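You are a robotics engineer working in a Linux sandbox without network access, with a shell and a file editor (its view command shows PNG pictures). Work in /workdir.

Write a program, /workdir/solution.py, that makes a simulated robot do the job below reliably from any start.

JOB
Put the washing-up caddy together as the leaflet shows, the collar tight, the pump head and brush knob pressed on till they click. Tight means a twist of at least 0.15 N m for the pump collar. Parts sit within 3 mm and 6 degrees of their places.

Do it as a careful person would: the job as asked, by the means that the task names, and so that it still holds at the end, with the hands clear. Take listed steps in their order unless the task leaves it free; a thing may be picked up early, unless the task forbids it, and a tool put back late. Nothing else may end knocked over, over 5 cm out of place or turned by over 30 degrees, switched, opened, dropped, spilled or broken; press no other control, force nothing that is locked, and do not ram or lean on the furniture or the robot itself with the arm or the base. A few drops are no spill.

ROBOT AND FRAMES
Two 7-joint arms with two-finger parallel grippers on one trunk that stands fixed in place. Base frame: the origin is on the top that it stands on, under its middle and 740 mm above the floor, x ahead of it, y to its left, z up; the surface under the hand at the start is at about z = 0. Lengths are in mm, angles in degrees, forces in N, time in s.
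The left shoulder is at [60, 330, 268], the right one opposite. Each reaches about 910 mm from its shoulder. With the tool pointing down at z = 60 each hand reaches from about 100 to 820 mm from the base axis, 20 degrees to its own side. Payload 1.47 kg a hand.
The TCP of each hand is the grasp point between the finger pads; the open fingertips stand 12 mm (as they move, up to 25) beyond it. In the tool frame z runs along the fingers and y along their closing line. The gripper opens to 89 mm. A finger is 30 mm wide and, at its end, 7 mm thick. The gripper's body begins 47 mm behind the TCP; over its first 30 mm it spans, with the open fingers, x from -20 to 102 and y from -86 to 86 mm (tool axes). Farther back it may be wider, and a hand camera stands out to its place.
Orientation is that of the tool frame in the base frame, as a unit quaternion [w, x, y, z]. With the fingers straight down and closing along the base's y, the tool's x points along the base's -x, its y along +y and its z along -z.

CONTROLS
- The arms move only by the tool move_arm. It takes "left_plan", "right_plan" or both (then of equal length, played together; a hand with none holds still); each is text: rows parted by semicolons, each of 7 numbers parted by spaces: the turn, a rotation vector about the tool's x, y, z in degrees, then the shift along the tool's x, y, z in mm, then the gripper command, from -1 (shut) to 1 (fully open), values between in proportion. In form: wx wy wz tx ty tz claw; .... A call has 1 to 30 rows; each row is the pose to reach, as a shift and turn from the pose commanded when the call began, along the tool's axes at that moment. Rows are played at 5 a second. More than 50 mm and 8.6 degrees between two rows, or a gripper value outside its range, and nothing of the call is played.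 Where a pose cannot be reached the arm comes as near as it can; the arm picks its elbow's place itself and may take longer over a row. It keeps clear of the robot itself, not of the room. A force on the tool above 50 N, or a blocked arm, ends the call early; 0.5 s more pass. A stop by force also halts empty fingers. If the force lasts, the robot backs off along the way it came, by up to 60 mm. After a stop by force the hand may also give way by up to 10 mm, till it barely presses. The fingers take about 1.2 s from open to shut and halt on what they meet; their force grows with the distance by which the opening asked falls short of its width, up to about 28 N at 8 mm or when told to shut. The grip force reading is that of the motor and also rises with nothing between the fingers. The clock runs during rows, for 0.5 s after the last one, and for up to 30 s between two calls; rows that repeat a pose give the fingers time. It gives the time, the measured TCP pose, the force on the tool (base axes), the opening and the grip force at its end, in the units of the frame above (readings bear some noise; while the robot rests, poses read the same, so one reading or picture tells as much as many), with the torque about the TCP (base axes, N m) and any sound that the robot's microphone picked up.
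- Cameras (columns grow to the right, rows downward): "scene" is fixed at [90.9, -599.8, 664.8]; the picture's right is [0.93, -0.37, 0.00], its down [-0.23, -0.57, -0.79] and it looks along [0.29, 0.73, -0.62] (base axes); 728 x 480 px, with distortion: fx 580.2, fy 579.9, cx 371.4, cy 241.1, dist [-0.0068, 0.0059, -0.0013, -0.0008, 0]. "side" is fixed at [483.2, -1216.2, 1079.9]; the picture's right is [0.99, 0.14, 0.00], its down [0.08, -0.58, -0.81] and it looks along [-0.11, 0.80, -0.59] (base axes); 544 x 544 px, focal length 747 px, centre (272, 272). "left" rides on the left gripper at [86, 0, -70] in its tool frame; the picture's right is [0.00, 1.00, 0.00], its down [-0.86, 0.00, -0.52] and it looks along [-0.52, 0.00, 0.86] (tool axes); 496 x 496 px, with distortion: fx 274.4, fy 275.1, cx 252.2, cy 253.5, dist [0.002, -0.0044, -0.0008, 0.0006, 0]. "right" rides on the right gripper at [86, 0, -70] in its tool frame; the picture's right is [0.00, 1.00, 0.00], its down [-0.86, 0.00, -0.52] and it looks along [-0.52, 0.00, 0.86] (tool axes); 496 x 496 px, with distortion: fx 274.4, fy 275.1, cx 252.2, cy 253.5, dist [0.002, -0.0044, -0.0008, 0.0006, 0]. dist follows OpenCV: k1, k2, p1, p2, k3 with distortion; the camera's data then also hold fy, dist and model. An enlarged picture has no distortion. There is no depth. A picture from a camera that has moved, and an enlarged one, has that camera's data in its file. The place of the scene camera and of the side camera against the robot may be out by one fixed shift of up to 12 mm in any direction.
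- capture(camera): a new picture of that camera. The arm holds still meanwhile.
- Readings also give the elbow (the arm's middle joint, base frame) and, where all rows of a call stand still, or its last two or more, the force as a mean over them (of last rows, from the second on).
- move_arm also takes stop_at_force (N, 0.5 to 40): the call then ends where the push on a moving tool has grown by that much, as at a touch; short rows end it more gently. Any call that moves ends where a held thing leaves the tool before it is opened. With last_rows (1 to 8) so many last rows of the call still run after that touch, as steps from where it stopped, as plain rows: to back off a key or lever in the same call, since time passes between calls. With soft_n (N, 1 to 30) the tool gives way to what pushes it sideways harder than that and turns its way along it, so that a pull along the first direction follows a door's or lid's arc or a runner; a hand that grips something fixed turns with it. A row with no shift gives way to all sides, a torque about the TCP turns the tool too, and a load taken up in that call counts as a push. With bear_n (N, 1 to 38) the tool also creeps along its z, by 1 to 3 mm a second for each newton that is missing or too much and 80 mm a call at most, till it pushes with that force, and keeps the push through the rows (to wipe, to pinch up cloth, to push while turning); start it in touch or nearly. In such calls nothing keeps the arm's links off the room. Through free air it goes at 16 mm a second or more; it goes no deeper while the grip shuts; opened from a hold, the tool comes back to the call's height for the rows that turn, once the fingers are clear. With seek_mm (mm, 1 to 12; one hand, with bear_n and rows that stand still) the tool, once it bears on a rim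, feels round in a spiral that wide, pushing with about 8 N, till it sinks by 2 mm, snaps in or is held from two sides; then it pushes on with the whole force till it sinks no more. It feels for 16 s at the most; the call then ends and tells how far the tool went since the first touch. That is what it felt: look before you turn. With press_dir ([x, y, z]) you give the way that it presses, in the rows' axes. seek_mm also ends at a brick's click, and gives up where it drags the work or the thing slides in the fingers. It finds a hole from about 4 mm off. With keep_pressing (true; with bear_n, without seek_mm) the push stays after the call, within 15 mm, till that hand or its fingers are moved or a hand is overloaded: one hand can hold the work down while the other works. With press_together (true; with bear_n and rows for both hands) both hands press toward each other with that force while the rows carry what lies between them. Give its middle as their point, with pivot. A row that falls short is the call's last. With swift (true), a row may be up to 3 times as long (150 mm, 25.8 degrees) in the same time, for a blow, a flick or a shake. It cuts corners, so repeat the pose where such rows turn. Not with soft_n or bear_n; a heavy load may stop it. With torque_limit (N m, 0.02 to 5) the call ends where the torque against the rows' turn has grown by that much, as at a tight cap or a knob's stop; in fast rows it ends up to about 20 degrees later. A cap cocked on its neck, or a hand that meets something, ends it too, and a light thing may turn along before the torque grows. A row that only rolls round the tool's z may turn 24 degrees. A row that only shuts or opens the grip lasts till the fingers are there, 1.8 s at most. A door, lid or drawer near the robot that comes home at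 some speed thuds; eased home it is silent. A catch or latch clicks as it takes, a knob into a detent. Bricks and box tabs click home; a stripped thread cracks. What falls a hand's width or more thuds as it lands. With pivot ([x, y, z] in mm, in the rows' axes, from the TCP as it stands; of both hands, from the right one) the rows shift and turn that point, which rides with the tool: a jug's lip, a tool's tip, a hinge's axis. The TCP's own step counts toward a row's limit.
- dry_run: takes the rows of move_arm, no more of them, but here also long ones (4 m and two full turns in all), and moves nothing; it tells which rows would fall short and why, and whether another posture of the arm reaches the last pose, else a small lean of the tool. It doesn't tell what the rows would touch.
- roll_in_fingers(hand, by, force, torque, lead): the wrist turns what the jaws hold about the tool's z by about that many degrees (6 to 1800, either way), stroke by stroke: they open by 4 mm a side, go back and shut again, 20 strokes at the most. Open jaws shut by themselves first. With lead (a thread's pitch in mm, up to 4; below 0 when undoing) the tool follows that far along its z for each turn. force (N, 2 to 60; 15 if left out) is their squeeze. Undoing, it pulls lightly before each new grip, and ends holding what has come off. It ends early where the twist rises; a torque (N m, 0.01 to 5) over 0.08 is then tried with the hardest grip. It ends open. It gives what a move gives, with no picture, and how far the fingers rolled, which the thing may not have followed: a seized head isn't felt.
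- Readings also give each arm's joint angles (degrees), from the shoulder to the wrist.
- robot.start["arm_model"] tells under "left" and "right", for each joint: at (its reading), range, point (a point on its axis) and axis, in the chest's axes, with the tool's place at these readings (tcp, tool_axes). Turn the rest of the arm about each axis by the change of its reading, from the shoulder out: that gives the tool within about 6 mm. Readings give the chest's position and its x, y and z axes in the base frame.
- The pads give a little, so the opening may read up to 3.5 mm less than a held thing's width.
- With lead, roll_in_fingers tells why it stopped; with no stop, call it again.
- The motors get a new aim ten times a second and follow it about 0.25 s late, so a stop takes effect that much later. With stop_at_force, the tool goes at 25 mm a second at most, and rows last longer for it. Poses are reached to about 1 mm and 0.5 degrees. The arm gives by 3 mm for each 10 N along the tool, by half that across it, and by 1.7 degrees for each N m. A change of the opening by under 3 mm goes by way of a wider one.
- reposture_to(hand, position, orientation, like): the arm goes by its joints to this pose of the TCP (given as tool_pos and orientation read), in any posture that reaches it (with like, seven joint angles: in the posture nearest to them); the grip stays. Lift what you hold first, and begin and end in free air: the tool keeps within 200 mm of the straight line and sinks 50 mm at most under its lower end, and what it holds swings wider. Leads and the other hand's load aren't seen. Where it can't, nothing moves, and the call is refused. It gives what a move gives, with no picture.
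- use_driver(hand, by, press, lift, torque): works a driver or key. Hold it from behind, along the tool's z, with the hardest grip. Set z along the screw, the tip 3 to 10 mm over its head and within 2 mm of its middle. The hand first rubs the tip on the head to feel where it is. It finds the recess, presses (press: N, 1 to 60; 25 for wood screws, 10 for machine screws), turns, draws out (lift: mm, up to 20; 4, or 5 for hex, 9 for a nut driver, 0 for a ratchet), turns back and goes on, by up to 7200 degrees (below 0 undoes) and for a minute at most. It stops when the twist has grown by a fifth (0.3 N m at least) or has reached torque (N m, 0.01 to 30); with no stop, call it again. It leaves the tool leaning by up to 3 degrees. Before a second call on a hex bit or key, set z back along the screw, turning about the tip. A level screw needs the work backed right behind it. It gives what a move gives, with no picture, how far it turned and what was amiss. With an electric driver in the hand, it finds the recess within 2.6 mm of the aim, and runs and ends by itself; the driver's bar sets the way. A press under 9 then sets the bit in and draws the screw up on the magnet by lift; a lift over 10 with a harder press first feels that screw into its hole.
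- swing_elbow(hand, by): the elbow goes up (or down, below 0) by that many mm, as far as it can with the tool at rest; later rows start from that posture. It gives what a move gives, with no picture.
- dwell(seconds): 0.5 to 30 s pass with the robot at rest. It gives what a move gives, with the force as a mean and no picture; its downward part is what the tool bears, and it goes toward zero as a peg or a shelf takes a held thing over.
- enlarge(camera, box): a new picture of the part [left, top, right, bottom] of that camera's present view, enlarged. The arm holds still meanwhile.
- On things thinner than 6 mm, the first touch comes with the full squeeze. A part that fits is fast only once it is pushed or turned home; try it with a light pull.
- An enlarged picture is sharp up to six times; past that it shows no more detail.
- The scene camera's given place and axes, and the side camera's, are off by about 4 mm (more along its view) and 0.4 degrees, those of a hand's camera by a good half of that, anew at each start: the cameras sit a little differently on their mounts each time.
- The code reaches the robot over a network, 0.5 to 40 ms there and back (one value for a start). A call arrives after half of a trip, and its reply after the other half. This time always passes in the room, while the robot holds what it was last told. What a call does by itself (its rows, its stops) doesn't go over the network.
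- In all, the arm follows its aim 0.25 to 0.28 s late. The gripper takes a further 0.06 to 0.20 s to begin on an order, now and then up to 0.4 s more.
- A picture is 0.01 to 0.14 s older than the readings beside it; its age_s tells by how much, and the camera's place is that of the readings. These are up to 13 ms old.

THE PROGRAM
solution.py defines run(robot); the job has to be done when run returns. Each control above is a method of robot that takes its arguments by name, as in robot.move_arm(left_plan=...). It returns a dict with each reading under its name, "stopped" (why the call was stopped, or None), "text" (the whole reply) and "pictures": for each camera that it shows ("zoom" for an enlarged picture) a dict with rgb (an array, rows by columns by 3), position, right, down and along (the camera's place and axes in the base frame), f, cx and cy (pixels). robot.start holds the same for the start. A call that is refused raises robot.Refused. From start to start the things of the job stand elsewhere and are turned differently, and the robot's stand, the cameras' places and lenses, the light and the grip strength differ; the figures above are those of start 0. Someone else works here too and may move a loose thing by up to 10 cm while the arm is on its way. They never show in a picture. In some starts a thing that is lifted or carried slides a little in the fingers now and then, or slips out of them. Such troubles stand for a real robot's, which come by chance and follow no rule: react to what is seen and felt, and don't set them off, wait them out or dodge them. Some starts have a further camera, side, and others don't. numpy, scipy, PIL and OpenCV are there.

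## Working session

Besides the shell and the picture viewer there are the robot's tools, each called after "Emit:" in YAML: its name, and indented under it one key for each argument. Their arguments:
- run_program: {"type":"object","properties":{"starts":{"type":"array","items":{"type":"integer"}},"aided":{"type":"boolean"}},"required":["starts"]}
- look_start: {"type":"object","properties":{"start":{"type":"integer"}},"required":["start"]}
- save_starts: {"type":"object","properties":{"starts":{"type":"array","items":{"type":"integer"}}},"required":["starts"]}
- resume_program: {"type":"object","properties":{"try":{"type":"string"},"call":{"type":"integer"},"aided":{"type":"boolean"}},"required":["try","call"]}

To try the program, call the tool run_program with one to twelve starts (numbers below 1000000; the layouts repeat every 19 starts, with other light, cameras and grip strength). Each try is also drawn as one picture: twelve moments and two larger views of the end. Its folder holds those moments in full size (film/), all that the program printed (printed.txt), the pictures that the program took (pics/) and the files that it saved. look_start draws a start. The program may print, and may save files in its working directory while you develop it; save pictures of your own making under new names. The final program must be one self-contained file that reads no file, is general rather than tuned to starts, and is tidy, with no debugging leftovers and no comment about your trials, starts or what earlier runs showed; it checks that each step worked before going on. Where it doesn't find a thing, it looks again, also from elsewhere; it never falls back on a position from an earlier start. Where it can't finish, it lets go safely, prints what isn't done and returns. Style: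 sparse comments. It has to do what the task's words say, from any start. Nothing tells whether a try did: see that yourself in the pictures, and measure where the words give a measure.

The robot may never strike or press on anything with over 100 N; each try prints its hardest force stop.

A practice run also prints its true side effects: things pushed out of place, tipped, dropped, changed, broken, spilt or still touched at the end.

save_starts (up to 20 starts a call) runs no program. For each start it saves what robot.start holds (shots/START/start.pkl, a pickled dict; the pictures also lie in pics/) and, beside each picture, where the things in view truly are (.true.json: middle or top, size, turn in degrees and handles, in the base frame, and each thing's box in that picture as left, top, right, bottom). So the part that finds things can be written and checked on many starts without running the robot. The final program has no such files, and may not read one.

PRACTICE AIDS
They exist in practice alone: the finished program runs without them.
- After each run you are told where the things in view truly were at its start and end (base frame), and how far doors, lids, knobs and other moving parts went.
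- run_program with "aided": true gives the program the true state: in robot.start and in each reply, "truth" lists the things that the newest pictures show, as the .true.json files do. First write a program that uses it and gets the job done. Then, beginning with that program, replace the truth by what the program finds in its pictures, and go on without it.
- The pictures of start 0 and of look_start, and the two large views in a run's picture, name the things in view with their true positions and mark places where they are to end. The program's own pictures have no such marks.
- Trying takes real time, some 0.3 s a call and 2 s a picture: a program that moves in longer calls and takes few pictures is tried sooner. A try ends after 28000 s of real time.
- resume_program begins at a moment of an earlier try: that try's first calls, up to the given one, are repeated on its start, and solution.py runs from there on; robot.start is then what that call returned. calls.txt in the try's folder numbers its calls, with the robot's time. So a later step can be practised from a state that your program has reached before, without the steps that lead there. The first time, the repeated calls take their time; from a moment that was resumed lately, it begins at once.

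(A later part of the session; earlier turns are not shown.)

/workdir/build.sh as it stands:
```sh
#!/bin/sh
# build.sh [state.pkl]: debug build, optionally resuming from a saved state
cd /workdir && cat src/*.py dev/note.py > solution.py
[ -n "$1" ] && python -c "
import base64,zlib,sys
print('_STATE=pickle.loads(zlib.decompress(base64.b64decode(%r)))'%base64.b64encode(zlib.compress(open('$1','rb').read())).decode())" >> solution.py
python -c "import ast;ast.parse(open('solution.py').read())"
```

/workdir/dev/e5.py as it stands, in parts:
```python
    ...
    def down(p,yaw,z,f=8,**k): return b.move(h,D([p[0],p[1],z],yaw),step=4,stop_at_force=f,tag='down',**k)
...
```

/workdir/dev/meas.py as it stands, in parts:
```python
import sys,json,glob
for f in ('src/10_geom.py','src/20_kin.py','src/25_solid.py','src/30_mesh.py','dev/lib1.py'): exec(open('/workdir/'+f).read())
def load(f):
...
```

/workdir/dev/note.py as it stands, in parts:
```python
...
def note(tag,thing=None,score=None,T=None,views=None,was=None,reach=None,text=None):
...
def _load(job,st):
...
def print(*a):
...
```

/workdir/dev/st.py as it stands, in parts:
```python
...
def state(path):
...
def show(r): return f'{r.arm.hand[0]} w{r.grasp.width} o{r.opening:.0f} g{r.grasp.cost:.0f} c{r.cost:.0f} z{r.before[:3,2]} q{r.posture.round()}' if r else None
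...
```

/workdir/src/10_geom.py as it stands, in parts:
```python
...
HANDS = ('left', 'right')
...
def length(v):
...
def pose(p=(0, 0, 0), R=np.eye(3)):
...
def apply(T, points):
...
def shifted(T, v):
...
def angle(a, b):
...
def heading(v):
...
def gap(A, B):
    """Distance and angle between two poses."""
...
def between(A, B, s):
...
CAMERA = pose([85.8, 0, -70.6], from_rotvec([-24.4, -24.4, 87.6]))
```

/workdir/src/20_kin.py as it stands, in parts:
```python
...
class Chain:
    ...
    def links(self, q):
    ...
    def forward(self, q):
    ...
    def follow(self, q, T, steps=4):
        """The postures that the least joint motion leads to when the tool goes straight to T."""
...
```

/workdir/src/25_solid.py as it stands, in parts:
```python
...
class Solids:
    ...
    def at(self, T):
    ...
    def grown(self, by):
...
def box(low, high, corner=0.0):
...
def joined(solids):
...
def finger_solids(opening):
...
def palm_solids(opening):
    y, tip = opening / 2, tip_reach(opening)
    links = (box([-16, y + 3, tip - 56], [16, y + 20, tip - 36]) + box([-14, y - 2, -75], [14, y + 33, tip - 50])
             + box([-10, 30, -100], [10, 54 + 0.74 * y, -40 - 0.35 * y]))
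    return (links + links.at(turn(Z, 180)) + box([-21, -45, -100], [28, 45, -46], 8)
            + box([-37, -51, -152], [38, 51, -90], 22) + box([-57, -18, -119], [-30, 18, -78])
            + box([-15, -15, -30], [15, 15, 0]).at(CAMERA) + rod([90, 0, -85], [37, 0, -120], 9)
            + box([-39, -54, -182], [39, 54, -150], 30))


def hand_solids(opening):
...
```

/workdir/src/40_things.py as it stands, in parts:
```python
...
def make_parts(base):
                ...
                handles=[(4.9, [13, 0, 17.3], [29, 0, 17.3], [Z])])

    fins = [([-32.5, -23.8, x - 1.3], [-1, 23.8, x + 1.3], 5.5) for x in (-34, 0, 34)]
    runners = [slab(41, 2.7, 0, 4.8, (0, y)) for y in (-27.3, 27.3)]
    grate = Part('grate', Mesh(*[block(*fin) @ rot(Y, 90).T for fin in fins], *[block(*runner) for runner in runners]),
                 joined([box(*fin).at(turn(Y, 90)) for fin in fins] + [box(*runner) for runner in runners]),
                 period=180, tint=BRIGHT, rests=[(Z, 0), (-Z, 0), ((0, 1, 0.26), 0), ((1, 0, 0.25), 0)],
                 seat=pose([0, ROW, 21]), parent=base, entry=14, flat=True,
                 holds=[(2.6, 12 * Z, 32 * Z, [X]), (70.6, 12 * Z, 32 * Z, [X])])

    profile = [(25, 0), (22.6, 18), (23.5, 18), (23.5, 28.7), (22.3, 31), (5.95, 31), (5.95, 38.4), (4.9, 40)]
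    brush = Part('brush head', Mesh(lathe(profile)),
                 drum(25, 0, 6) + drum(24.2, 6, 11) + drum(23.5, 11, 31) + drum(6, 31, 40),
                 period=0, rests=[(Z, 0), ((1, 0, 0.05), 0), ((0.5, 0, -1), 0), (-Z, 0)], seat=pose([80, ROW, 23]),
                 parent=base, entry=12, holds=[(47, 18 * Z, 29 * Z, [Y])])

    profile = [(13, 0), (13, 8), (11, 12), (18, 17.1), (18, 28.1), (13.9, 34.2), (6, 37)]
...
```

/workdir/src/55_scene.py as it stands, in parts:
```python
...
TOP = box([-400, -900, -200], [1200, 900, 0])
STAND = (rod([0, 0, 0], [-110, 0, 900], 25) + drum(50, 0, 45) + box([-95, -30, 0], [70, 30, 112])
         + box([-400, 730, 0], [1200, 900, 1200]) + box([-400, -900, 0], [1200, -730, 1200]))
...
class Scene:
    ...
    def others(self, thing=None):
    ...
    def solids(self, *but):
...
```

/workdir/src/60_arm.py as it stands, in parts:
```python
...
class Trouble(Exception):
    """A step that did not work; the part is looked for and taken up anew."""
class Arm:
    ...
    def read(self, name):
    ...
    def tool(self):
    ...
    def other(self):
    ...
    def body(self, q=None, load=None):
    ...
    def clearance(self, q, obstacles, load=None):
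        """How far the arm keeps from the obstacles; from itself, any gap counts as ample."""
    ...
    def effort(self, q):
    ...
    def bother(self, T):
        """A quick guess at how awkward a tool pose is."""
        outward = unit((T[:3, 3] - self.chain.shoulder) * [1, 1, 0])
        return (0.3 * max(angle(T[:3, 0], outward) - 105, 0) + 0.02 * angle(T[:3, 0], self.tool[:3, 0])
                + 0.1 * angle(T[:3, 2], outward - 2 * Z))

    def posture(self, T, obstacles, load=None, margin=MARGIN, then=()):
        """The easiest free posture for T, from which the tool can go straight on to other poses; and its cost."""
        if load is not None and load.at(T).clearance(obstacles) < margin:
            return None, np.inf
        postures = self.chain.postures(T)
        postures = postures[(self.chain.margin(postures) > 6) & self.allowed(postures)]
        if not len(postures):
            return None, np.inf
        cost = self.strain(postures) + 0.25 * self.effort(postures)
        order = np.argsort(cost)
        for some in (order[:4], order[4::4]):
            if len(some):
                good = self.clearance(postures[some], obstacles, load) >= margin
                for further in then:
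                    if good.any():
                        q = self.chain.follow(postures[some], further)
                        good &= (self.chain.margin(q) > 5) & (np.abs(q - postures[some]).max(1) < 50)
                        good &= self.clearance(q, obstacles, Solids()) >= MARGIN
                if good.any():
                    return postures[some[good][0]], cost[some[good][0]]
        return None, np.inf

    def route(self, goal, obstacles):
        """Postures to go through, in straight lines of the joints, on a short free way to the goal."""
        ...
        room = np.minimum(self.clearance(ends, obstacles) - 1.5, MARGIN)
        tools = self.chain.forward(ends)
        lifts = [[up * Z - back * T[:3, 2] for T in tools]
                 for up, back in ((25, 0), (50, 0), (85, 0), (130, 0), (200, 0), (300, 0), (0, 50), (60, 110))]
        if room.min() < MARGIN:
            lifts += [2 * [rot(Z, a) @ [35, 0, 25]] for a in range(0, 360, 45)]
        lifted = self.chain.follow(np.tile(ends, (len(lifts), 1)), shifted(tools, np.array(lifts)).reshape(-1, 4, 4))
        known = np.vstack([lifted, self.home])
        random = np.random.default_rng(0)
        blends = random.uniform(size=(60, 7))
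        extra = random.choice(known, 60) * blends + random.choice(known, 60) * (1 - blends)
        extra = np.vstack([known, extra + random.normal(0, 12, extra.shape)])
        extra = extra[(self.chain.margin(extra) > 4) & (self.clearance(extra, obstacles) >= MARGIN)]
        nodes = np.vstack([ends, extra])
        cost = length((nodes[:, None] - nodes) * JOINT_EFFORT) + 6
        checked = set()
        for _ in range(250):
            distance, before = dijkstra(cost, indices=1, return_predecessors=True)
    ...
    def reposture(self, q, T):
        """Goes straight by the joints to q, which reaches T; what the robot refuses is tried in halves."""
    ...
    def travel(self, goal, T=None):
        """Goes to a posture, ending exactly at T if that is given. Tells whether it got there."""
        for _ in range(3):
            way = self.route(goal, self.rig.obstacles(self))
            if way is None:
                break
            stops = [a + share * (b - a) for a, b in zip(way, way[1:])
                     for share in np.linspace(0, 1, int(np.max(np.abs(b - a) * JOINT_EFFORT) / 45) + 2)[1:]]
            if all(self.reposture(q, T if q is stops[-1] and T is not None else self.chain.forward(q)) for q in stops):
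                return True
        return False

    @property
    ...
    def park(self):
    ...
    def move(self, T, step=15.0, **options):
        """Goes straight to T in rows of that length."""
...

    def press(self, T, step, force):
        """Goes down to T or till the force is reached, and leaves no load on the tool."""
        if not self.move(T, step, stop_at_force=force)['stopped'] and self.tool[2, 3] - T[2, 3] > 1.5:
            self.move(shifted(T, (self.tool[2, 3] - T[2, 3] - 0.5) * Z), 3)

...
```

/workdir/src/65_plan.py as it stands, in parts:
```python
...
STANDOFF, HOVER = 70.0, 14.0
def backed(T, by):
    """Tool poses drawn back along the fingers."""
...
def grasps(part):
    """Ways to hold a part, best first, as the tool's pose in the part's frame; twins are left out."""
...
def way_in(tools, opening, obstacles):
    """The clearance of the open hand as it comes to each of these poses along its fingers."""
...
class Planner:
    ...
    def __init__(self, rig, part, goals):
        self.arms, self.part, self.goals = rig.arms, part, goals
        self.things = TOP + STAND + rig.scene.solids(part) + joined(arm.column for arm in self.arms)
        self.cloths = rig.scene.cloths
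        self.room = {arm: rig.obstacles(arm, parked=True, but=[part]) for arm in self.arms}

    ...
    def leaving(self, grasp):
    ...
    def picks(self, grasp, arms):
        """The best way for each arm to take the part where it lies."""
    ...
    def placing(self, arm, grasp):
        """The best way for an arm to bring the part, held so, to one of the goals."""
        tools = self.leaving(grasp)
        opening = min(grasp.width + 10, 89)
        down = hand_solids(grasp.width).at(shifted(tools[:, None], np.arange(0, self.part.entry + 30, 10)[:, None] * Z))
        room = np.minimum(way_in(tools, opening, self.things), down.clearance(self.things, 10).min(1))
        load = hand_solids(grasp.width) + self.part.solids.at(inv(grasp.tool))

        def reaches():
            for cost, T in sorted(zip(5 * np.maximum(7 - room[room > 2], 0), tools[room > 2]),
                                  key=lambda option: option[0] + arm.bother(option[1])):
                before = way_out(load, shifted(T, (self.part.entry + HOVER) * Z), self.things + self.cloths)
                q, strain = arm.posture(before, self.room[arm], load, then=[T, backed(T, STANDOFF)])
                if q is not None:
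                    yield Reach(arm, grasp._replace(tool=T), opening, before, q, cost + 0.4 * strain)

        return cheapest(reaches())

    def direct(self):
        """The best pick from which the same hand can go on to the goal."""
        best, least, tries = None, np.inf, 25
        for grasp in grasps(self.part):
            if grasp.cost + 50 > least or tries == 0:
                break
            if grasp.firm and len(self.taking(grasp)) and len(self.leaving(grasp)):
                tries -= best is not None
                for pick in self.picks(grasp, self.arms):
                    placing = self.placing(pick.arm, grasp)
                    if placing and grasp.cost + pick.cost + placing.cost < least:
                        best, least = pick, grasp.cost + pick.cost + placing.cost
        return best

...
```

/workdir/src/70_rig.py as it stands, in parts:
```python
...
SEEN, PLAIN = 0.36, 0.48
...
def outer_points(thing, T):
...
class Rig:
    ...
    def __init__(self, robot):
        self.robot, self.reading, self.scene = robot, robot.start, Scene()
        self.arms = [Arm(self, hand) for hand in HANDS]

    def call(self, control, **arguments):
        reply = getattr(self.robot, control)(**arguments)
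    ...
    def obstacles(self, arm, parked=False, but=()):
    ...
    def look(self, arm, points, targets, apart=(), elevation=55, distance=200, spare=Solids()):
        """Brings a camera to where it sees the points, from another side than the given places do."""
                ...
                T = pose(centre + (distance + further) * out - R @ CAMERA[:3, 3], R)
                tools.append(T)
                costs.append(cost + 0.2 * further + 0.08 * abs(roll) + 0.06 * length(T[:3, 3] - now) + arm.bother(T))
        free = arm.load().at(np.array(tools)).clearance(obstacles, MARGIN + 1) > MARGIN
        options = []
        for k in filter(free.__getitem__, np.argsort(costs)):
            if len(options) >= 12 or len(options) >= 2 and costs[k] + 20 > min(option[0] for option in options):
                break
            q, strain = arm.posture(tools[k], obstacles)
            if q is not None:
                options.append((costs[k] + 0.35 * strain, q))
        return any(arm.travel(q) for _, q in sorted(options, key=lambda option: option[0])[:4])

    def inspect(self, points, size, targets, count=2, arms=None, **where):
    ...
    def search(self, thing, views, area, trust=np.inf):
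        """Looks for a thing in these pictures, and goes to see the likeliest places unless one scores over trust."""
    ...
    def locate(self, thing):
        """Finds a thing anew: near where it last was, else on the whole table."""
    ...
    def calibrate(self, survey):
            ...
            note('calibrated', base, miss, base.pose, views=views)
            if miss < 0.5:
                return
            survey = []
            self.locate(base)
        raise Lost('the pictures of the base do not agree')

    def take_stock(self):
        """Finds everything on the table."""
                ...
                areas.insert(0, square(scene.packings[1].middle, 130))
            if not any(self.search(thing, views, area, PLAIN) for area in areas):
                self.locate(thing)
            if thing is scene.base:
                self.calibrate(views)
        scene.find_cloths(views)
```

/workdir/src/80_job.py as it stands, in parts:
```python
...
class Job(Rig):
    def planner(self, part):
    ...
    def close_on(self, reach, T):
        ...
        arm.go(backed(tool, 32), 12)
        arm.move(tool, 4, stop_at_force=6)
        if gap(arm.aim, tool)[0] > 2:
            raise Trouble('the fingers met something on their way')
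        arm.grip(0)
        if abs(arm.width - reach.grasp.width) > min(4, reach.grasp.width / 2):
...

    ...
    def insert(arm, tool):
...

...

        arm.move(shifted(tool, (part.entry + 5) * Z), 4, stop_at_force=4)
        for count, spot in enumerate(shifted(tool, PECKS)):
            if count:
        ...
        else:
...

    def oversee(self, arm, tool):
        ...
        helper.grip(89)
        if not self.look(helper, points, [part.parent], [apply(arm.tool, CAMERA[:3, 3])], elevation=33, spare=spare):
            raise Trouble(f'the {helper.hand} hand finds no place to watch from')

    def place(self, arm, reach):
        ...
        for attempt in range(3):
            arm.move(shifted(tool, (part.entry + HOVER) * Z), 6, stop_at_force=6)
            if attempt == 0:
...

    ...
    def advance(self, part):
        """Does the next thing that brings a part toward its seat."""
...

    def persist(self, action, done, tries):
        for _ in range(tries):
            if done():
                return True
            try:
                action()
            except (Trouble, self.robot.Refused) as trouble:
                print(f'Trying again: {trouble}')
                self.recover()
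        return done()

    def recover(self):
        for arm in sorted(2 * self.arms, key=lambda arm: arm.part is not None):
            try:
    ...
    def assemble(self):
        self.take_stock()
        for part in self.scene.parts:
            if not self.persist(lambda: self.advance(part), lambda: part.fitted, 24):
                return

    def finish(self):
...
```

View /workdir/v/n.png

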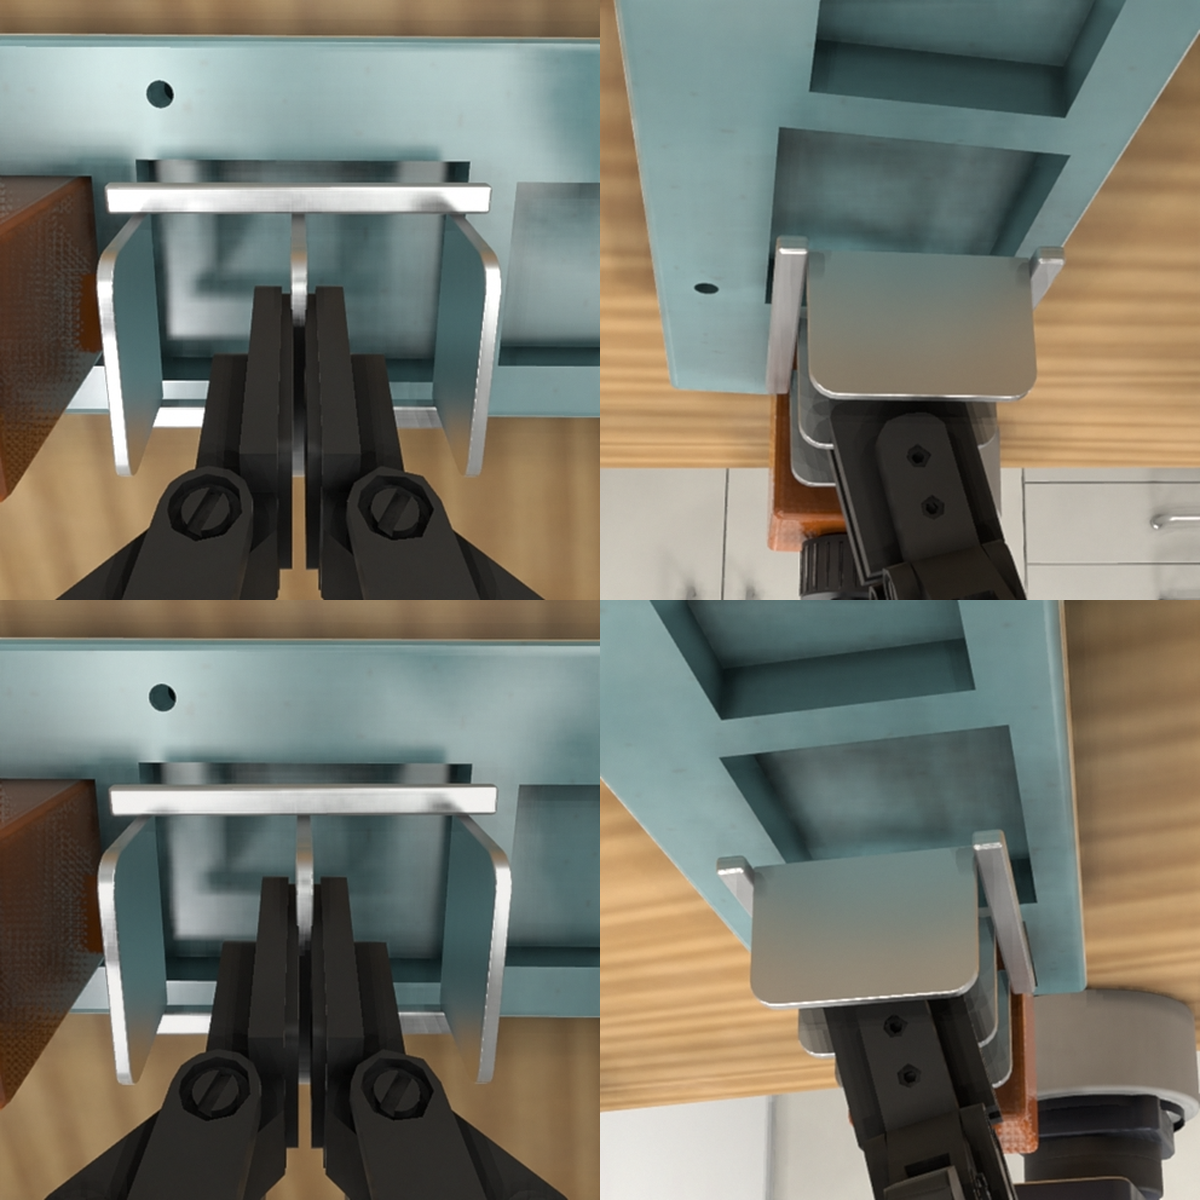

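View /workdir/runs/024_start3/film/05_503s.png

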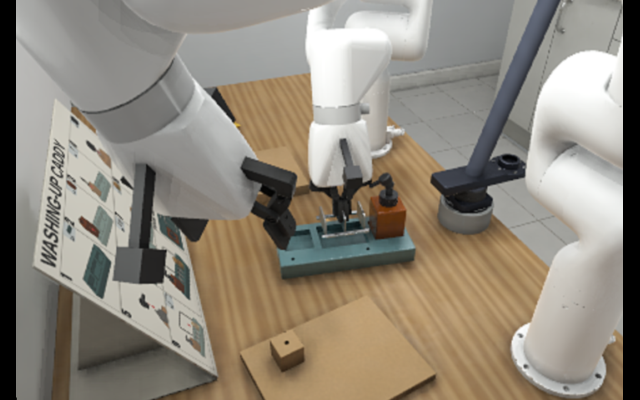

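```bash
cd /workdir; cat > dev/t18.py <<'E'
exec(open('/workdir/dev/st.py').read())
job=state('/workdir/runs/024_start3/s293.pkl');S=job.scene
a=job.arms[1];h=a.other;part=a.part
print('leaflet',S.leaflet.pose[:3,3],'base',S.base.pose[:3,3],heading(S.base.pose[:3,0]))
print(a.joints,a.tool.round(2))
O=job.obstacles(a);print('clear',a.clearance(a.joints,O))
r=job.planner(part).placing(a,a.held);print(show(r));tool=r.grasp.tool
seat=S.seat(part)
points = np.vstack([outer_points(part, shifted(seat, lift * Z)) for lift in (part.entry, part.entry + HOVER)])
points = points[points[:, 2] < seat[2, 3] + part.entry + HOVER + 25]
work = (tool, backed(tool, STANDOFF), shifted(a.tool, 60 * Z))
spare = joined(a.body(a.chain.follow(a.joints, T)) for T in work).grown(8)
op=h.posture
def P(T,*k,**kk):
    r=op(T,*k,**kk);print('  posture',T[:3,3].round(),T[:3,2].round(1),None if r[0] is None else r[0].round(),r[1]);return r
h.posture=P
def tr(q,T=None):
    w=h.route(q,job.obstacles(h));print('route',q.round(),None if w is None else len(w));return w is not None
h.travel=tr
t0=time.time();print(job.look(h, points, [part.parent], [apply(a.tool, CAMERA[:3, 3])], elevation=33, spare=spare),time.time()-t0)
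job=state('/workdir/runs/024_start3/s307.pkl');S=job.scene;a=job.arms[1]
r=job.planner(a.part).placing(a,a.held);print(show(r),a.joints,a.refused)
print(a.route(r.posture,job.obstacles(a)))
E
python dev/t18.py 2>&1 | cut -c1-170 | tail -60; sed -n 296,312p runs/024_start3/calls.txt
```

```text
leaflet [615.  -18.5   0. ] base [258.2   7.2  -0. ] -9.314692688397066
[ 53.8   3.6  -4.8 138.3   0.2  38.3  13.2] [[  0.8   0.6   0.  334.9]
 [  0.6  -0.8  -0.  -14.8]
 [ -0.    0.   -1.   88.4]
 [  0.    0.    0.    1. ]]
clear 13.858587731990209
r w46.8 o57 g0 c18 z[ 0. -0. -1.] q[ 73.   2. -25. 138.   2.  40.  12.]
  posture [240. -96. 175.] [ 0.5  0.5 -0.7] None inf
  posture [206. -68. 157.] [ 0.7  0.3 -0.6] None inf
  posture [ 261. -135.  157.] [ 0.4  0.7 -0.6] None inf
  posture [177. -93. 218.] [ 0.7  0.2 -0.7] None inf
  posture [ 157. -109.  186.] [ 0.7  0.3 -0.6] [-14. -79.  88. 113.  27.  76. -38.] 118.35015261386617
  posture [ 273. -124.  175.] [ 0.4  0.6 -0.7] None inf
  posture [218. -58. 175.] [ 0.7  0.2 -0.7] [ 15.  21.  80. 125. -59.  87. -38.] 74.61220286788776
  posture [ 231. -110.  157.] [ 0.6  0.5 -0.6] None inf
  posture [186. -70. 235.] [ 0.5  0.2 -0.8] [  1.  25.  99. 119. -52.  92. -43.] 91.49864228898858
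  posture [ 306. -153.  157.] [ 0.2  0.8 -0.6] None inf
route [ 15.  21.  80. 125. -59.  87. -38.] None
route [-14. -79.  88. 113.  27.  76. -38.] None
route [  1.  25.  99. 119. -52.  92. -43.] None
False 14.285651683807373
r w46.8 o57 g0 c18 z[ 0. -0. -1.] q[ 73.   2. -25. 138.   2.  40.  12.] [ 53.3   2.3  -4.4 137.9   0.   40.   13.2] [[ 58.3  32.5  22.1  82.2 -11.4 102.8   2. ]]
[[ 53.3   2.3  -4.4 137.9   0.   40.   13.2]
 [ 73.3   2.4 -24.5 138.    1.5  39.8  12. ]]
296 557.5 s move_arm
297 571.9 s move_arm
298 573.0 s reposture_to
299 574.1 s reposture_to
300 575.0 s move_arm
301 589.5 s move_arm
302 590.6 s reposture_to
303 591.7 s reposture_to
304 592.8 s reposture_to
305 593.9 s reposture_to
306 595.0 s reposture_to
307 596.1 s reposture_to
308 597.2 s reposture_to
309 598.3 s reposture_to
310 599.4 s reposture_to
311 600.5 s reposture_to
312 601.6 s reposture_to
```

```bash
cd /workdir; for d in runs/016_* runs/021* runs/024*; do echo $d $(stat -c '%y' $d/solution.py $d/printed.txt $d/film.png 2>/dev/null | cut -c12-19) $(tail -1 $d/calls.txt); done; ls -la --time-style=full-iso runs/016_start19/pics | head -5;  ls -la --time-style=full-iso runs/016_start37/pics | head -5; nproc; df -h /workdir | tail -1
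```

```text
runs/016_start19 19:20:27 19:20:27 00:00:00 32 45.7 s reposture_to
runs/016_start21 19:19:32 19:19:33 00:00:00 32 45.4 s reposture_to
runs/016_start24 19:19:59 19:20:00 00:00:00 32 45.0 s reposture_to
runs/016_start25 19:19:56 19:19:56 00:00:00 32 45.0 s reposture_to
runs/016_start26 19:19:33 19:19:33 00:00:00 32 45.1 s reposture_to
runs/016_start29 19:19:29 19:19:30 00:00:00 30 40.8 s reposture_to
runs/016_start30 19:19:59 19:19:59 00:00:00 32 45.3 s reposture_to
runs/016_start31 19:19:31 19:19:32 00:00:00 30 40.9 s reposture_to
runs/016_start35 19:20:25 19:20:26 00:00:00 32 45.9 s reposture_to
runs/016_start37 19:20:04 19:20:04 00:00:00 33 46.9 s reposture_to
runs/021_start3 22:14:02 22:42:18 00:00:00 372 759.1 s reposture_to
runs/024_start3 23:26:22 23:36:20 00:00:00 428 732.9 s reposture_to
total 5104
drwxr-xr-x 2 agent agent   4096 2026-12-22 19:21:13.803273307 +0000 .
drwxr-xr-x 4 agent agent   4096 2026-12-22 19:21:27.516023396 +0000 ..
-rw-r--r-- 1 agent agent    269 1970-01-01 00:00:00.000000000 +0000 000_left.json
-rw-r--r-- 1 agent agent 300797 1970-01-01 00:00:00.000000000 +0000 000_left.png
total 5000
drwxr-xr-x 2 agent agent   4096 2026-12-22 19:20:56.279675223 +0000 .
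drwxr-xr-x 4 agent agent   4096 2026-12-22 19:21:10.804022691 +0000 ..
-rw-r--r-- 1 agent agent    271 1970-01-01 00:00:00.000000000 +0000 000_left.json
-rw-r--r-- 1 agent agent 294447 1970-01-01 00:00:00.000000000 +0000 000_left.png
2
/dev/vda        252G  2.4G   79G   3% /
```

```bash
cd /workdir; python - <<'E'
import re
def sub(f,a,b,n=1):
    s=open(f).read();assert s.count(a)>=1,(f,a);open(f,'w').write(s.replace(a,b) if n==0 else s.replace(a,b,n))
sub('src/25_solid.py',"box([-10, 30, -100], [10, 54 + 0.74 * y, -40 - 0.35 * y])","box([-15, 30, -100], [15, 54 + 0.74 * y, -40 - 0.35 * y])")
f='src/60_arm.py'
sub(f,"""                + 0.1 * angle(T[:3, 2], outward - 2 * Z))""","""                + 0.1 * angle(T[:3, 2], outward - 2 * Z) + self.rig.whim())""")
sub(f,"cost = self.strain(postures) + 0.25 * self.effort(postures)","cost = self.strain(postures) + 0.25 * self.effort(postures) + 2 * self.rig.whim()")
sub(f,"        random = np.random.default_rng(0)\n","        random = self.rig.random\n")
sub(f,"""            if all(self.reposture(q, T if q is stops[-1] and T is not None else self.chain.forward(q)) for q in stops):
                return True
        return False
""","""            for q in stops:
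                if not self.reposture(q, T if q is stops[-1] and T is not None else self.chain.forward(q)):
                    break
            if self.stands_like(goal):
                return True
        return False

    def stands_like(self, q):
        now, then = self.chain.links(self.joints), self.chain.links(q)
        return gap(now[3], then[3])[1] < 20 and np.less(gap(self.tool, then[6] @ self.chain.tool), (12, 4)).all()
""")
f='src/65_plan.py'
sub(f,"""        self.things = TOP + STAND + rig.scene.solids(part) + joined(arm.column for arm in self.arms)
""","""        frail = joined(other.solids.at(other.pose) for other in rig.scene.others(part) if getattr(other, 'clicks', False))
        self.things = TOP + STAND + rig.scene.solids(part) + frail.grown(2) + joined(arm.column for arm in self.arms)
""")
f='src/70_rig.py'
sub(f,"""        self.arms = [Arm(self, hand) for hand in HANDS]

""","""        self.random, self.setbacks, self.calibrated = np.random.default_rng(0), 0, False
        self.arms = [Arm(self, hand) for hand in HANDS]

    def whim(self):
        \"\"\"A chance cost, so that what has failed is not simply done the same way again.\"\"\"
        return self.random.uniform(0, 8 * min(self.setbacks, 4))

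""")
sub(f,"""                tools.append(T)
                costs.append(cost + 0.2 * further + 0.08 * abs(roll) + 0.06 * length(T[:3, 3] - now) + arm.bother(T))
""","""                crossing = max(arm.side * (arm.other.tool[1, 3] - T[1, 3]), 0)
                tools.append(T)
                costs.append(cost + 0.2 * further + 0.08 * abs(roll) + 0.06 * length(T[:3, 3] - now) + crossing + arm.bother(T))
""")
sub(f,"""        options = []
        for k in filter(free.__getitem__, np.argsort(costs)):
            if len(options) >= 12 or len(options) >= 2 and costs[k] + 20 > min(option[0] for option in options):
                break
            q, strain = arm.posture(tools[k], obstacles)
            if q is not None:
                options.append((costs[k] + 0.35 * strain, q))
        return any(arm.travel(q) for _, q in sorted(options, key=lambda option: option[0])[:4])
""","""
        def postures():
            options = []
            for k in filter(free.__getitem__, np.argsort(costs)):
                if len(options) >= 12 or len(options) >= 2 and costs[k] + 20 > options[0][0]:
                    yield options.pop(0)[1]
                q, strain = arm.posture(tools[k], obstacles)
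                if q is not None:
                    options = sorted(options + [(costs[k] + 0.35 * strain, q)], key=lambda option: option[0])
            yield from (q for _, q in options)

        return any(arm.travel(q) for q in itertools.islice(postures(), 6))
""")
sub(f,"""            if miss < 0.5:
                return
""","""            if miss < 0.5:
                self.calibrated = True
                return
""")
sub(f,"""            if not any(self.search(thing, views, area, PLAIN) for area in areas):
                self.locate(thing)
            if thing is scene.base:
""","""            if not thing.sure and not any(self.search(thing, views, area, PLAIN) for area in areas):
                self.locate(thing)
            if thing is scene.base and not self.calibrated:
""")
f='src/80_job.py'
sub(f,"""        arm.move(shifted(tool, (part.entry + 5) * Z), 4, stop_at_force=4)
""","""        arm.feel_to(shifted(tool, (part.entry + 5) * Z), 4)
""")
sub(f,"""        arm.move(tool, 4, stop_at_force=6)
        if gap(arm.aim, tool)[0] > 2:
            raise Trouble('the fingers met something on their way')
""","""        arm.feel_to(tool, 4)
""")
sub('src/60_arm.py',"""    def press(self, T, step, force):
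""","""    def feel_to(self, T, step):
        \"\"\"Goes to T where there is little room; nothing should be met on the way.\"\"\"
        self.move(T, step, stop_at_force=5)
        if gap(self.aim, T)[0] > 2:
            self.move(between(self.aim, self.left_from, min(4 / gap(self.aim, self.left_from)[0], 1)), 4)
            raise Trouble(f'the {self.hand} hand met something on its way')

    def press(self, T, step, force):
""".replace("""            self.move(between(self.aim, self.left_from, min(4 / gap(self.aim, self.left_from)[0], 1)), 4)
""",""))
sub(f,"""        if not self.look(helper, points, [part.parent], [apply(arm.tool, CAMERA[:3, 3])], elevation=33, spare=spare):
            raise Trouble(f'the {helper.hand} hand finds no place to watch from')
""","""        if not self.look(helper, points, [part.parent], [apply(arm.tool, CAMERA[:3, 3])], elevation=33, spare=spare):
            helper.park()
""")
sub(f,"arm.move(shifted(tool, (part.entry + HOVER) * Z), 6, stop_at_force=6)","arm.feel_to(shifted(tool, (part.entry + HOVER) * Z), 6)")
sub(f,"""    def persist(self, action, done, tries):
        for _ in range(tries):
            if done():
                return True
            try:
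                action()
            except (Trouble, self.robot.Refused) as trouble:
                print(f'Trying again: {trouble}')
                self.recover()
        return done()
""","""    def persist(self, action, done, tries):
        self.setbacks = 0
        for _ in range(tries):
            if done():
                return True
            try:
                action()
            except (Trouble, self.robot.Refused) as trouble:
                print(f'Trying again: {trouble}')
                self.setbacks += 1
                self.recover()
        return done()
""")
sub(f,"""        self.take_stock()
        for part in self.scene.parts:
            if not self.persist(lambda: self.advance(part), lambda: part.fitted, 24):
                return
""","""        parts = self.scene.parts
        if not self.persist(self.take_stock, lambda: parts[-1].sure, 3):
            return
        for part in parts:
            if not self.persist(lambda: self.advance(part), lambda: part.fitted, 24):
                return
""")
E
grep -n "def _s" -A4 dev/note.py
cat > dev/t19.py <<'E'
exec(open('/workdir/dev/st.py').read())
job=state('/workdir/runs/022_start3/s218.pkl');S=job.scene
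t0=time.time();P=job.planner(S.parts[4]);r=P.direct();print(show(r),r.grasp.tool.round(2),show(P.placing(r.arm,r.grasp)),time.time()-t0)
E
python dev/t19.py;python dev/t18.py 2>&1 | cut -c1-170 | tail -30
```

```text
52:def _s(self):
53-    if _STATE: _load(self,_STATE)
54-    else: _stock(self)
55-Rig.__init__,Rig.call,Job.advance,Rig.take_stock,Job.recover=_i,_c,_a,_s,_r
56-_print=print
r w2.6 o17 g27 c18 z[-0.3  0.  -1. ] q[  65.  -32.  -55.  151.  -23.   66. -148.] [[ -0.    1.    0.   -0. ]
 [  1.   -0.    0.3 -10.3]
 [  0.3  -0.   -1.   37.3]
 [  0.    0.    0.    1. ]] r w2.6 o13 g27 c28 z[ 0.   0.3 -1. ] q[ 62. -27.  -7. 152.   5.  41. -28.] 0.637460470199585
leaflet [615.  -18.5   0. ] base [258.2   7.2  -0. ] -9.314692688397066
[ 53.8   3.6  -4.8 138.3   0.2  38.3  13.2] [[  0.8   0.6   0.  334.9]
 [  0.6  -0.8  -0.  -14.8]
 [ -0.    0.   -1.   88.4]
 [  0.    0.    0.    1. ]]
clear 13.858587731990209
r w46.8 o57 g0 c18 z[ 0. -0. -1.] q[ 73.   2. -25. 138.   2.  40.  12.]
  posture [211. -16. 175.] [ 0.7 -0.  -0.7] None inf
  posture [202.  28. 157.] [ 0.8 -0.3 -0.6] [ 81. -28.   8. 168. -74.  48.   7.] 82.53554509002717
  posture [206. -68. 157.] [ 0.7  0.3 -0.6] None inf
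  posture [176. -16. 235.] [ 0.6 -0.  -0.8] [ 81. -22.   9. 143. -36.  64. -73.] 41.19408414377988
route [ 81. -22.   9. 143. -36.  64. -73.] 4
True 2.2666337490081787
r w46.8 o57 g0 c18 z[ 0. -0. -1.] q[ 73.   2. -25. 138.   2.  40.  12.] [ 53.3   2.3  -4.4 137.9   0.   40.   13.2] [[ 58.3  32.5  22.1  82.2 -11.4 102.8   2. ]]
[[ 53.3   2.3  -4.4 137.9   0.   40.   13.2]
 [ 73.3   2.4 -24.5 138.    1.5  39.8  12. ]]
```

```bash
cd /workdir; cat > dev/sub.py <<'E'
def sub(f,a,b,n=1):
    s=open(f).read();assert s.count(a)>=1,(f,a);open(f,'w').write(s.replace(a,b) if n==0 else s.replace(a,b,n))
E
python - <<'E'
exec(open('dev/sub.py').read())
f='src/65_plan.py'
sub(f,"""        down = hand_solids(grasp.width).at(shifted(tools[:, None], np.arange(0, self.part.entry + 30, 10)[:, None] * Z))
        room = np.minimum(way_in(tools, opening, self.things), down.clearance(self.things, 10).min(1))
""","""        down = shifted(tools[:, None], np.arange(0, self.part.entry + 30, 10)[:, None] * Z)
        palm_room = palm_solids(round(grasp.width)).at(down).clearance(self.things, 12).min(1)
        finger_room = finger_solids(round(grasp.width)).at(down).clearance(self.things, 10).min(1)
        room = np.min([way_in(tools, opening, self.things), palm_room, finger_room], 0)
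        costs = 5 * np.maximum(7 - room, 0) + 3 * (12 - palm_room)
""")
sub(f,"""            for cost, T in sorted(zip(5 * np.maximum(7 - room[room > 2], 0), tools[room > 2]),
                                  key=lambda option: option[0] + arm.bother(option[1])):""","""            for cost, T in sorted(zip(costs[room > 2], tools[room > 2]), key=lambda option: option[0] + arm.bother(option[1])):""")
sub(f,"if grasp.cost + 50 > least or tries == 0:","if grasp.cost + 35 > least or tries == 0:")
E
python dev/t19.py; python dev/t12.py 3 7 11
```

```text
r w2.6 o17 g27 c18 z[-0.3  0.  -1. ] q[  65.  -32.  -55.  151.  -23.   66. -148.] [[ -0.    1.    0.   -0. ]
 [  1.   -0.    0.3 -10.3]
 [  0.3  -0.   -1.   37.3]
 [  0.    0.    0.    1. ]] r w2.6 o13 g27 c57 z[ 0.   0.3 -1. ] q[ 62. -27.  -7. 152.   5.  41. -28.] 1.6258184909820557
start 3
  bottle     527 direct l w51.4 o65 g0 c8 z[-0. -0. -1.] q[  9 -30   2 156   1  54  82] tcp[ 0.   0.  77.9] | l w51.4 o61 g0 c12 z[-0.  0. -1.] q[ 58 -18  12 151   5  47  57] 0.1s
  pump       363 direct l w12.1 o26 g2 c6 z[-0. -0. -1.] q[ 12 -15   8 136   2  58 102] tcp[ -0.     0.   114.92] | l w12.1 o22 g0 c27 z[-0. -0. -1.] q[ 60 -26   9 139   4  67 102] 0.2s
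  collar     996 direct r w32.2 o46 g5 c21 z[ 0. -0. -1.] q[ 68  34   3  89  -2  57 -88] tcp[ 0.   -0.   26.04] | r w32.2 o42 g0 c26 z[-0.  0. -1.] q[ 61 -18   9 143   4  55  92] 1.3s
  pump head  4790 direct l w22 o36 g0 c14 z[ 0.  0. -1.] q[ 28  22  10 111  -5  48 107] tcp[-0.   -0.   31.31] | l w22 o32 g0 c12 z[ 0. -0. -1.] q[ 60 -23  10 146   5  57  42] 0.6s
  grate      1160 direct r w2.6 o17 g38 c28 z[-0.26  0.   -0.97] q[  68  -32  -57  149  -23   66 -148] tcp[ 0.   15.53 37.47] | r w2.6 o13 g0 c49 z[ 0.04  0.26 -0.97] q[ 54 -27   2 153  11  42 -33] 2.1s
  brush head 433 direct r w47 o61 g0 c7 z[-0.  0. -1.] q[ 15 -19   1 153   1  46  47] tcp[ 0.    0.   39.55] | r w47 o57 g0 c26 z[-0.  0. -1.] q[ 67   2 -18 138   1  40  87] 0.2s
  knob       922 direct r w36 o50 g0 c7 z[-0.  0. -1.] q[  2 -22  -3 156  -2  46  27] tcp[-0.   -0.   36.76] | r w36 o46 g0 c12 z[-0.  0. -1.] q[  9  -1  40 137   1  44 102] 0.1s
  rail       4907 direct r w6 o20 g0 c5 z[-0.  0. -1.] q[  0 -16   7 135   2  60  97] tcp[  0.    -0.   140.37] | r w6 o16 g0 c11 z[-0. -0. -1.] q[ 62  -4  -4 127   0  58  67] 0.2s
start 7
  bottle     527 direct l w51.4 o65 g0 c12 z[-0. -0. -1.] q[ 29   4 -30 126   2  51  47] tcp[ 0.   0.  77.9] | l w51.4 o61 g0 c9 z[-0. -0. -1.] q[ 19 -10  18 143   4  46 107] 0.1s
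  pump       363 direct l w12.1 o26 g2 c6 z[-0. -0. -1.] q[  8 -16   7 137   2  58  92] tcp[ -0.     0.   114.92] | l w12.1 o22 g0 c23 z[-0. -0. -1.] q[ 24 -18  11 132   4  66  92] 0.2s
  collar     996 direct l w32.2 o46 g5 c11 z[-0. -0. -1.] q[  3 -21   8 159   4  42  97] tcp[-0.   -0.   26.04] | l w32.2 o42 g0 c23 z[-0. -0. -1.] q[ 23 -14  13 139   4  55  92] 0.2s
  pump head  4790 direct l w22 o36 g0 c63 z[-0. -0. -1.] q[ -62  -28   45  159 -152  -45  127] tcp[-0.    0.   34.31] | l w22 o32 g0 c8 z[-0. -0. -1.] q[ 23 -15  13 138   4  56  92] 1.6s
  grate      1160 direct l w2.6 o17 g38 c25 z[-0.26 -0.02 -0.97] q[  60   33    5   89   12   65 -118] tcp[ 0.   15.53 37.47] | l w2.6 o13 g0 c47 z[ 0.25 -0.07 -0.97] q[ 46 -19   5 146 -10  42  42] 1.7s
  brush head 433 direct r w47 o61 g0 c11 z[-0.  0. -1.] q[ 31 -25   0 158   0  47  57] tcp[ 0.    0.   39.55] | r w47 o57 g0 c24 z[ 0. -0. -1.] q[ 34  -4  13 145   1  39 -58] 0.1s
  knob       922 direct r w36 o50 g0 c13 z[-0.  0. -1.] q[ 14 -27   5 160   3  47  22] tcp[ 0.   -0.   36.76] | r w36 o46 g0 c9 z[-0.  0. -1.] q[ 40  -7   7 143   1  44  92] 0.1s
  rail       4907 direct r w6 o20 g0 c7 z[-0. -0. -1.] q[ 22 -22  -2 141  -1  61 107] tcp[  0.     0.   140.37] | r w6 o16 g0 c19 z[ 0. -0. -1.] q[-23  -4  67 124   5  58 -33] 0.2s
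start 11
  bottle     527 direct l w51.4 o65 g0 c19 z[-0. -0. -1.] q[ 16 -41  -2 163  -1  58  52] tcp[ 0.  -0.  77.9] | l w51.4 o61 g0 c13 z[ 0.  0. -1.] q[ 63  -7  12 141   2  46 -33] 0.1s
  pump       363 direct l w12.1 o26 g2 c7 z[-0. -0. -1.] q[ 21 -21   1 142   0  59  92] tcp[ -0.     0.   114.92] | l w12.1 o22 g0 c28 z[ 0.  0. -1.] q[ 68 -16   7 130   2  66 -78] 0.2s
  collar     996 direct r w32.2 o46 g5 c12 z[-0.  0. -1.] q[ 33  16   8 120  -3  44 102] tcp[-0.    0.   26.04] | r w32.2 o42 g0 c28 z[-0.  0. -1.] q[ 69 -32   2 154   1  59 102] 0.3s
  pump head  4790 direct l w22 o29 g0 c24 z[ 0. -0. -1.] q[ 22  -8  14 149   3  39  42] tcp[-0.    0.   34.31] | l w22 o32 g0 c11 z[ 0. -0. -1.] q[ 67 -13   8 136   2  56  72] 0.9s
  grate      1160 direct l w2.6 o17 g38 c31 z[-0.26 -0.02 -0.97] q[  60   47    3   64   12   75 -118] tcp[ 0.   15.53 37.47] | l w2.6 o13 g0 c50 z[-0.08 -0.25 -0.97] q[ 53 -13   8 139  18  45 -58] 2.0s
  brush head 433 direct r w47 o61 g0 c8 z[-0.  0. -1.] q[ 10 -20  10 154   5  46  42] tcp[ 0.    0.   39.55] | r w47 o57 g0 c22 z[-0.  0. -1.] q[ 31 -12  13 153   4  39  87] 0.1s
  knob       922 direct r w36 o50 g0 c8 z[-0.  0. -1.] q[  7 -23  -1 156  -1  46  32] tcp[ 0.    0.   36.76] | r w36 o46 g0 c9 z[-0.  0. -1.] q[ 33 -16  10 152   4  44 102] 0.1s
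  rail       4907 direct r w6 o20 g0 c5 z[-0. -0. -1.] q[ 10 -16   1 136   0  60  97] tcp[  0.     0.   140.37] | r w6 o16 g0 c10 z[-0. -0. -1.] q[ 41 -19  12 141   4  58  67] 0.2s
```

```bash
cd /workdir; cat > dev/t19.py <<'E'
exec(open('/workdir/dev/st.py').read())
job=state('/workdir/runs/022_start3/s218.pkl');S=job.scene
t0=time.time();P=job.planner(S.parts[4]);seen=set()
for g in grasps(S.parts[4]):
    key=(g.width,round(angle(g.tool[:3,2],-Z)),np.sign(g.tool[2,0]))
    if key in seen or g.cost>70 or not len(P.leaving(g)): continue
    seen.add(key)
    for r in P.picks(g,job.arms):
        pl=P.placing(r.arm,g)
        print(key,g.tool[:3,3].round(),show(r),'|',show(pl), pl and palm_solids(3).at(shifted(pl.grasp.tool,np.arange(0,50,5)[:,None]*Z)).clearance(P.things).min())
E
python dev/t19.py
```

```text
(2.6, 15, np.float64(-1.0)) [-0.  5. 39.] l w2.6 o17 g18 c38 z[-0.3  0.  -1. ] q[63. 52. -2. 56. 15. 80. 57.] | None None
(2.6, 15, np.float64(-1.0)) [-0.  5. 39.] r w2.6 o17 g18 c26 z[-0.3  0.  -1. ] q[ 19. -20.  -9. 152.   0.  62.  12.] | None None
(2.6, 15, np.float64(1.0)) [-0. -5. 39.] l w2.6 o17 g18 c26 z[-0.3  0.  -1. ] q[  63.   52.   -2.   56.   15.   80. -123.] | None None
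(2.6, 15, np.float64(1.0)) [-0. -5. 39.] r w2.6 o17 g18 c18 z[-0.3  0.  -1. ] q[  63.  -33.  -53.  152.  -22.   67. -148.] | None None
(2.6, 30, np.float64(1.0)) [-0. -9. 37.] r w2.6 o17 g27 c35 z[-0.5  0.  -0.9] q[  97.  -32.  -86.  136.  -21.   79. -148.] | r w2.6 o13 g27 c77 z[ 0.1  0.5 -0.9] q[ 12. -42.  41. 158.  64.  46. -73.] 2.136198069577631
```

```bash
cd /workdir; python - <<'E'
exec(open('dev/sub.py').read())
sub('src/40_things.py',"holds=[(2.6, 12 * Z, 32 * Z, [X]), (70.6, 12 * Z, 32 * Z, [X])])","holds=[(2.6, 12 * Z, 32 * Z, [X]), (2.6, [34, 0, 12], [34, 0, 32], [X, -X]), (70.6, 12 * Z, 32 * Z, [X])])")
sub('dev/note.py',"if _STATE: _load(self,_STATE)\n","if _STATE and not self.calibrated: _load(self,_STATE);self.calibrated=True\n")
E
N=5 python dev/t12.py 3 7 11 | grep grate; ./build.sh runs/022_start3/s218.pkl
```

```text
  grate      2320 direct l w2.6 o17 g32 c19 z[ 0.  0. -1.] q[66 33  2 86 -1 61 67] tcp[-34.     0.    43.96] | l w2.6 o13 g0 c21 z[ 0. -0. -1.] q[ 58 -10  -2 132   0  58 -43] 1.9s
  grate      2320 direct l w2.6 o17 g32 c18 z[-0.  0. -1.] q[  63   20    8  107   -3   54 -103] tcp[-34.     0.    43.96] | l w2.6 o13 g0 c20 z[-0. -0. -1.] q[ 23  -6  27 127   3  58  32] 1.9s
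  grate      2320 direct r w2.6 o17 g32 c25 z[-0.  0. -1.] q[ 20 -41   4 167   3  54  17] tcp[-34.     0.    43.96] | r w2.6 o13 g0 c22 z[ 0. -0. -1.] q[ 27 -30  21 147  12  62 147] 1.7s
```

Emit:
resume_program:
  try: "022_start3"
  call: 218
  aided: true

```text
start 3: the program ran to its end; ended at 573 s after 103 calls; force stops 0; side effects: none; picture: runs/025_start3/film.png
truly, at the start (base frame, mm): caddy base middle [258.0, 7.0, 18.0], turned -9.0 degrees; square soap bottle middle [351.0, 273.0, 62.0], turned 72.0 degrees; soap pump middle [422.0, 199.0, 74.0], turned -81.0 degrees; sponge grate middle [297.0, -274.0, 40.0], turned -91.0 degrees; brush head middle [377.0, -236.0, 44.0], turned -91.0 degrees; cloth rail middle [441.0, -278.0, 67.0], turned -1.0 degrees; pump collar middle [270.0, 245.0, 23.0], turned 174.0 degrees; pump head middle [488.0, 12.0, 12.0], turned 81.0 degrees; brush knob middle [375.0, -337.0, 43.0], turned 138.0 degrees; rail packing middle [361.0, -276.0, 12.0], turned -91.0 degrees; leaflet middle [615.0, -20.0, 133.0], turned -90.0 degrees; pump packing middle [360.0, 230.0, 24.0], turned -81.0 degrees; yellow baby t-shirt middle [423.0, -479.0, 23.0], its own corners (two of the hem, then the upper outer ends) [[479.0, -528.0, 35.0], [327.0, -530.0, 2.0], [409.0, -384.0, 1.0], [498.0, -511.0, 27.0]], the middle of its top edge [490.0, -525.0, 2.0], 25% lying open
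truly, at the end (base frame, mm): caddy base middle [258.0, 7.0, 18.0], turned -10.0 degrees; square soap bottle middle [178.0, 11.0, 59.0], turned -9.0 degrees; soap pump middle [178.0, 12.0, 77.0], turned -89.0 degrees; sponge grate middle [257.0, -2.0, 37.0], turned 171.0 degrees; brush head middle [334.0, -16.0, 43.0], turned -87.0 degrees; cloth rail middle [294.0, 40.0, 76.0], turned 81.0 degrees; pump collar middle [178.0, 11.0, 103.0], turned 160.0 degrees; pump head middle [187.0, 7.0, 137.0], turned -27.0 degrees; brush knob middle [334.0, -16.0, 73.0], turned 141.0 degrees; yellow baby t-shirt middle [423.0, -479.0, 23.0], its own corners (two of the hem, then the upper outer ends) [[479.0, -528.0, 35.0], [327.0, -530.0, 2.0], [409.0, -384.0, 1.0], [498.0, -511.0, 27.0]], the middle of its top edge [490.0, -525.0, 2.0], 25% lying open; rail packing middle [362.0, -277.0, 12.0], turned -92.0 degrees
The caddy is put together.
```

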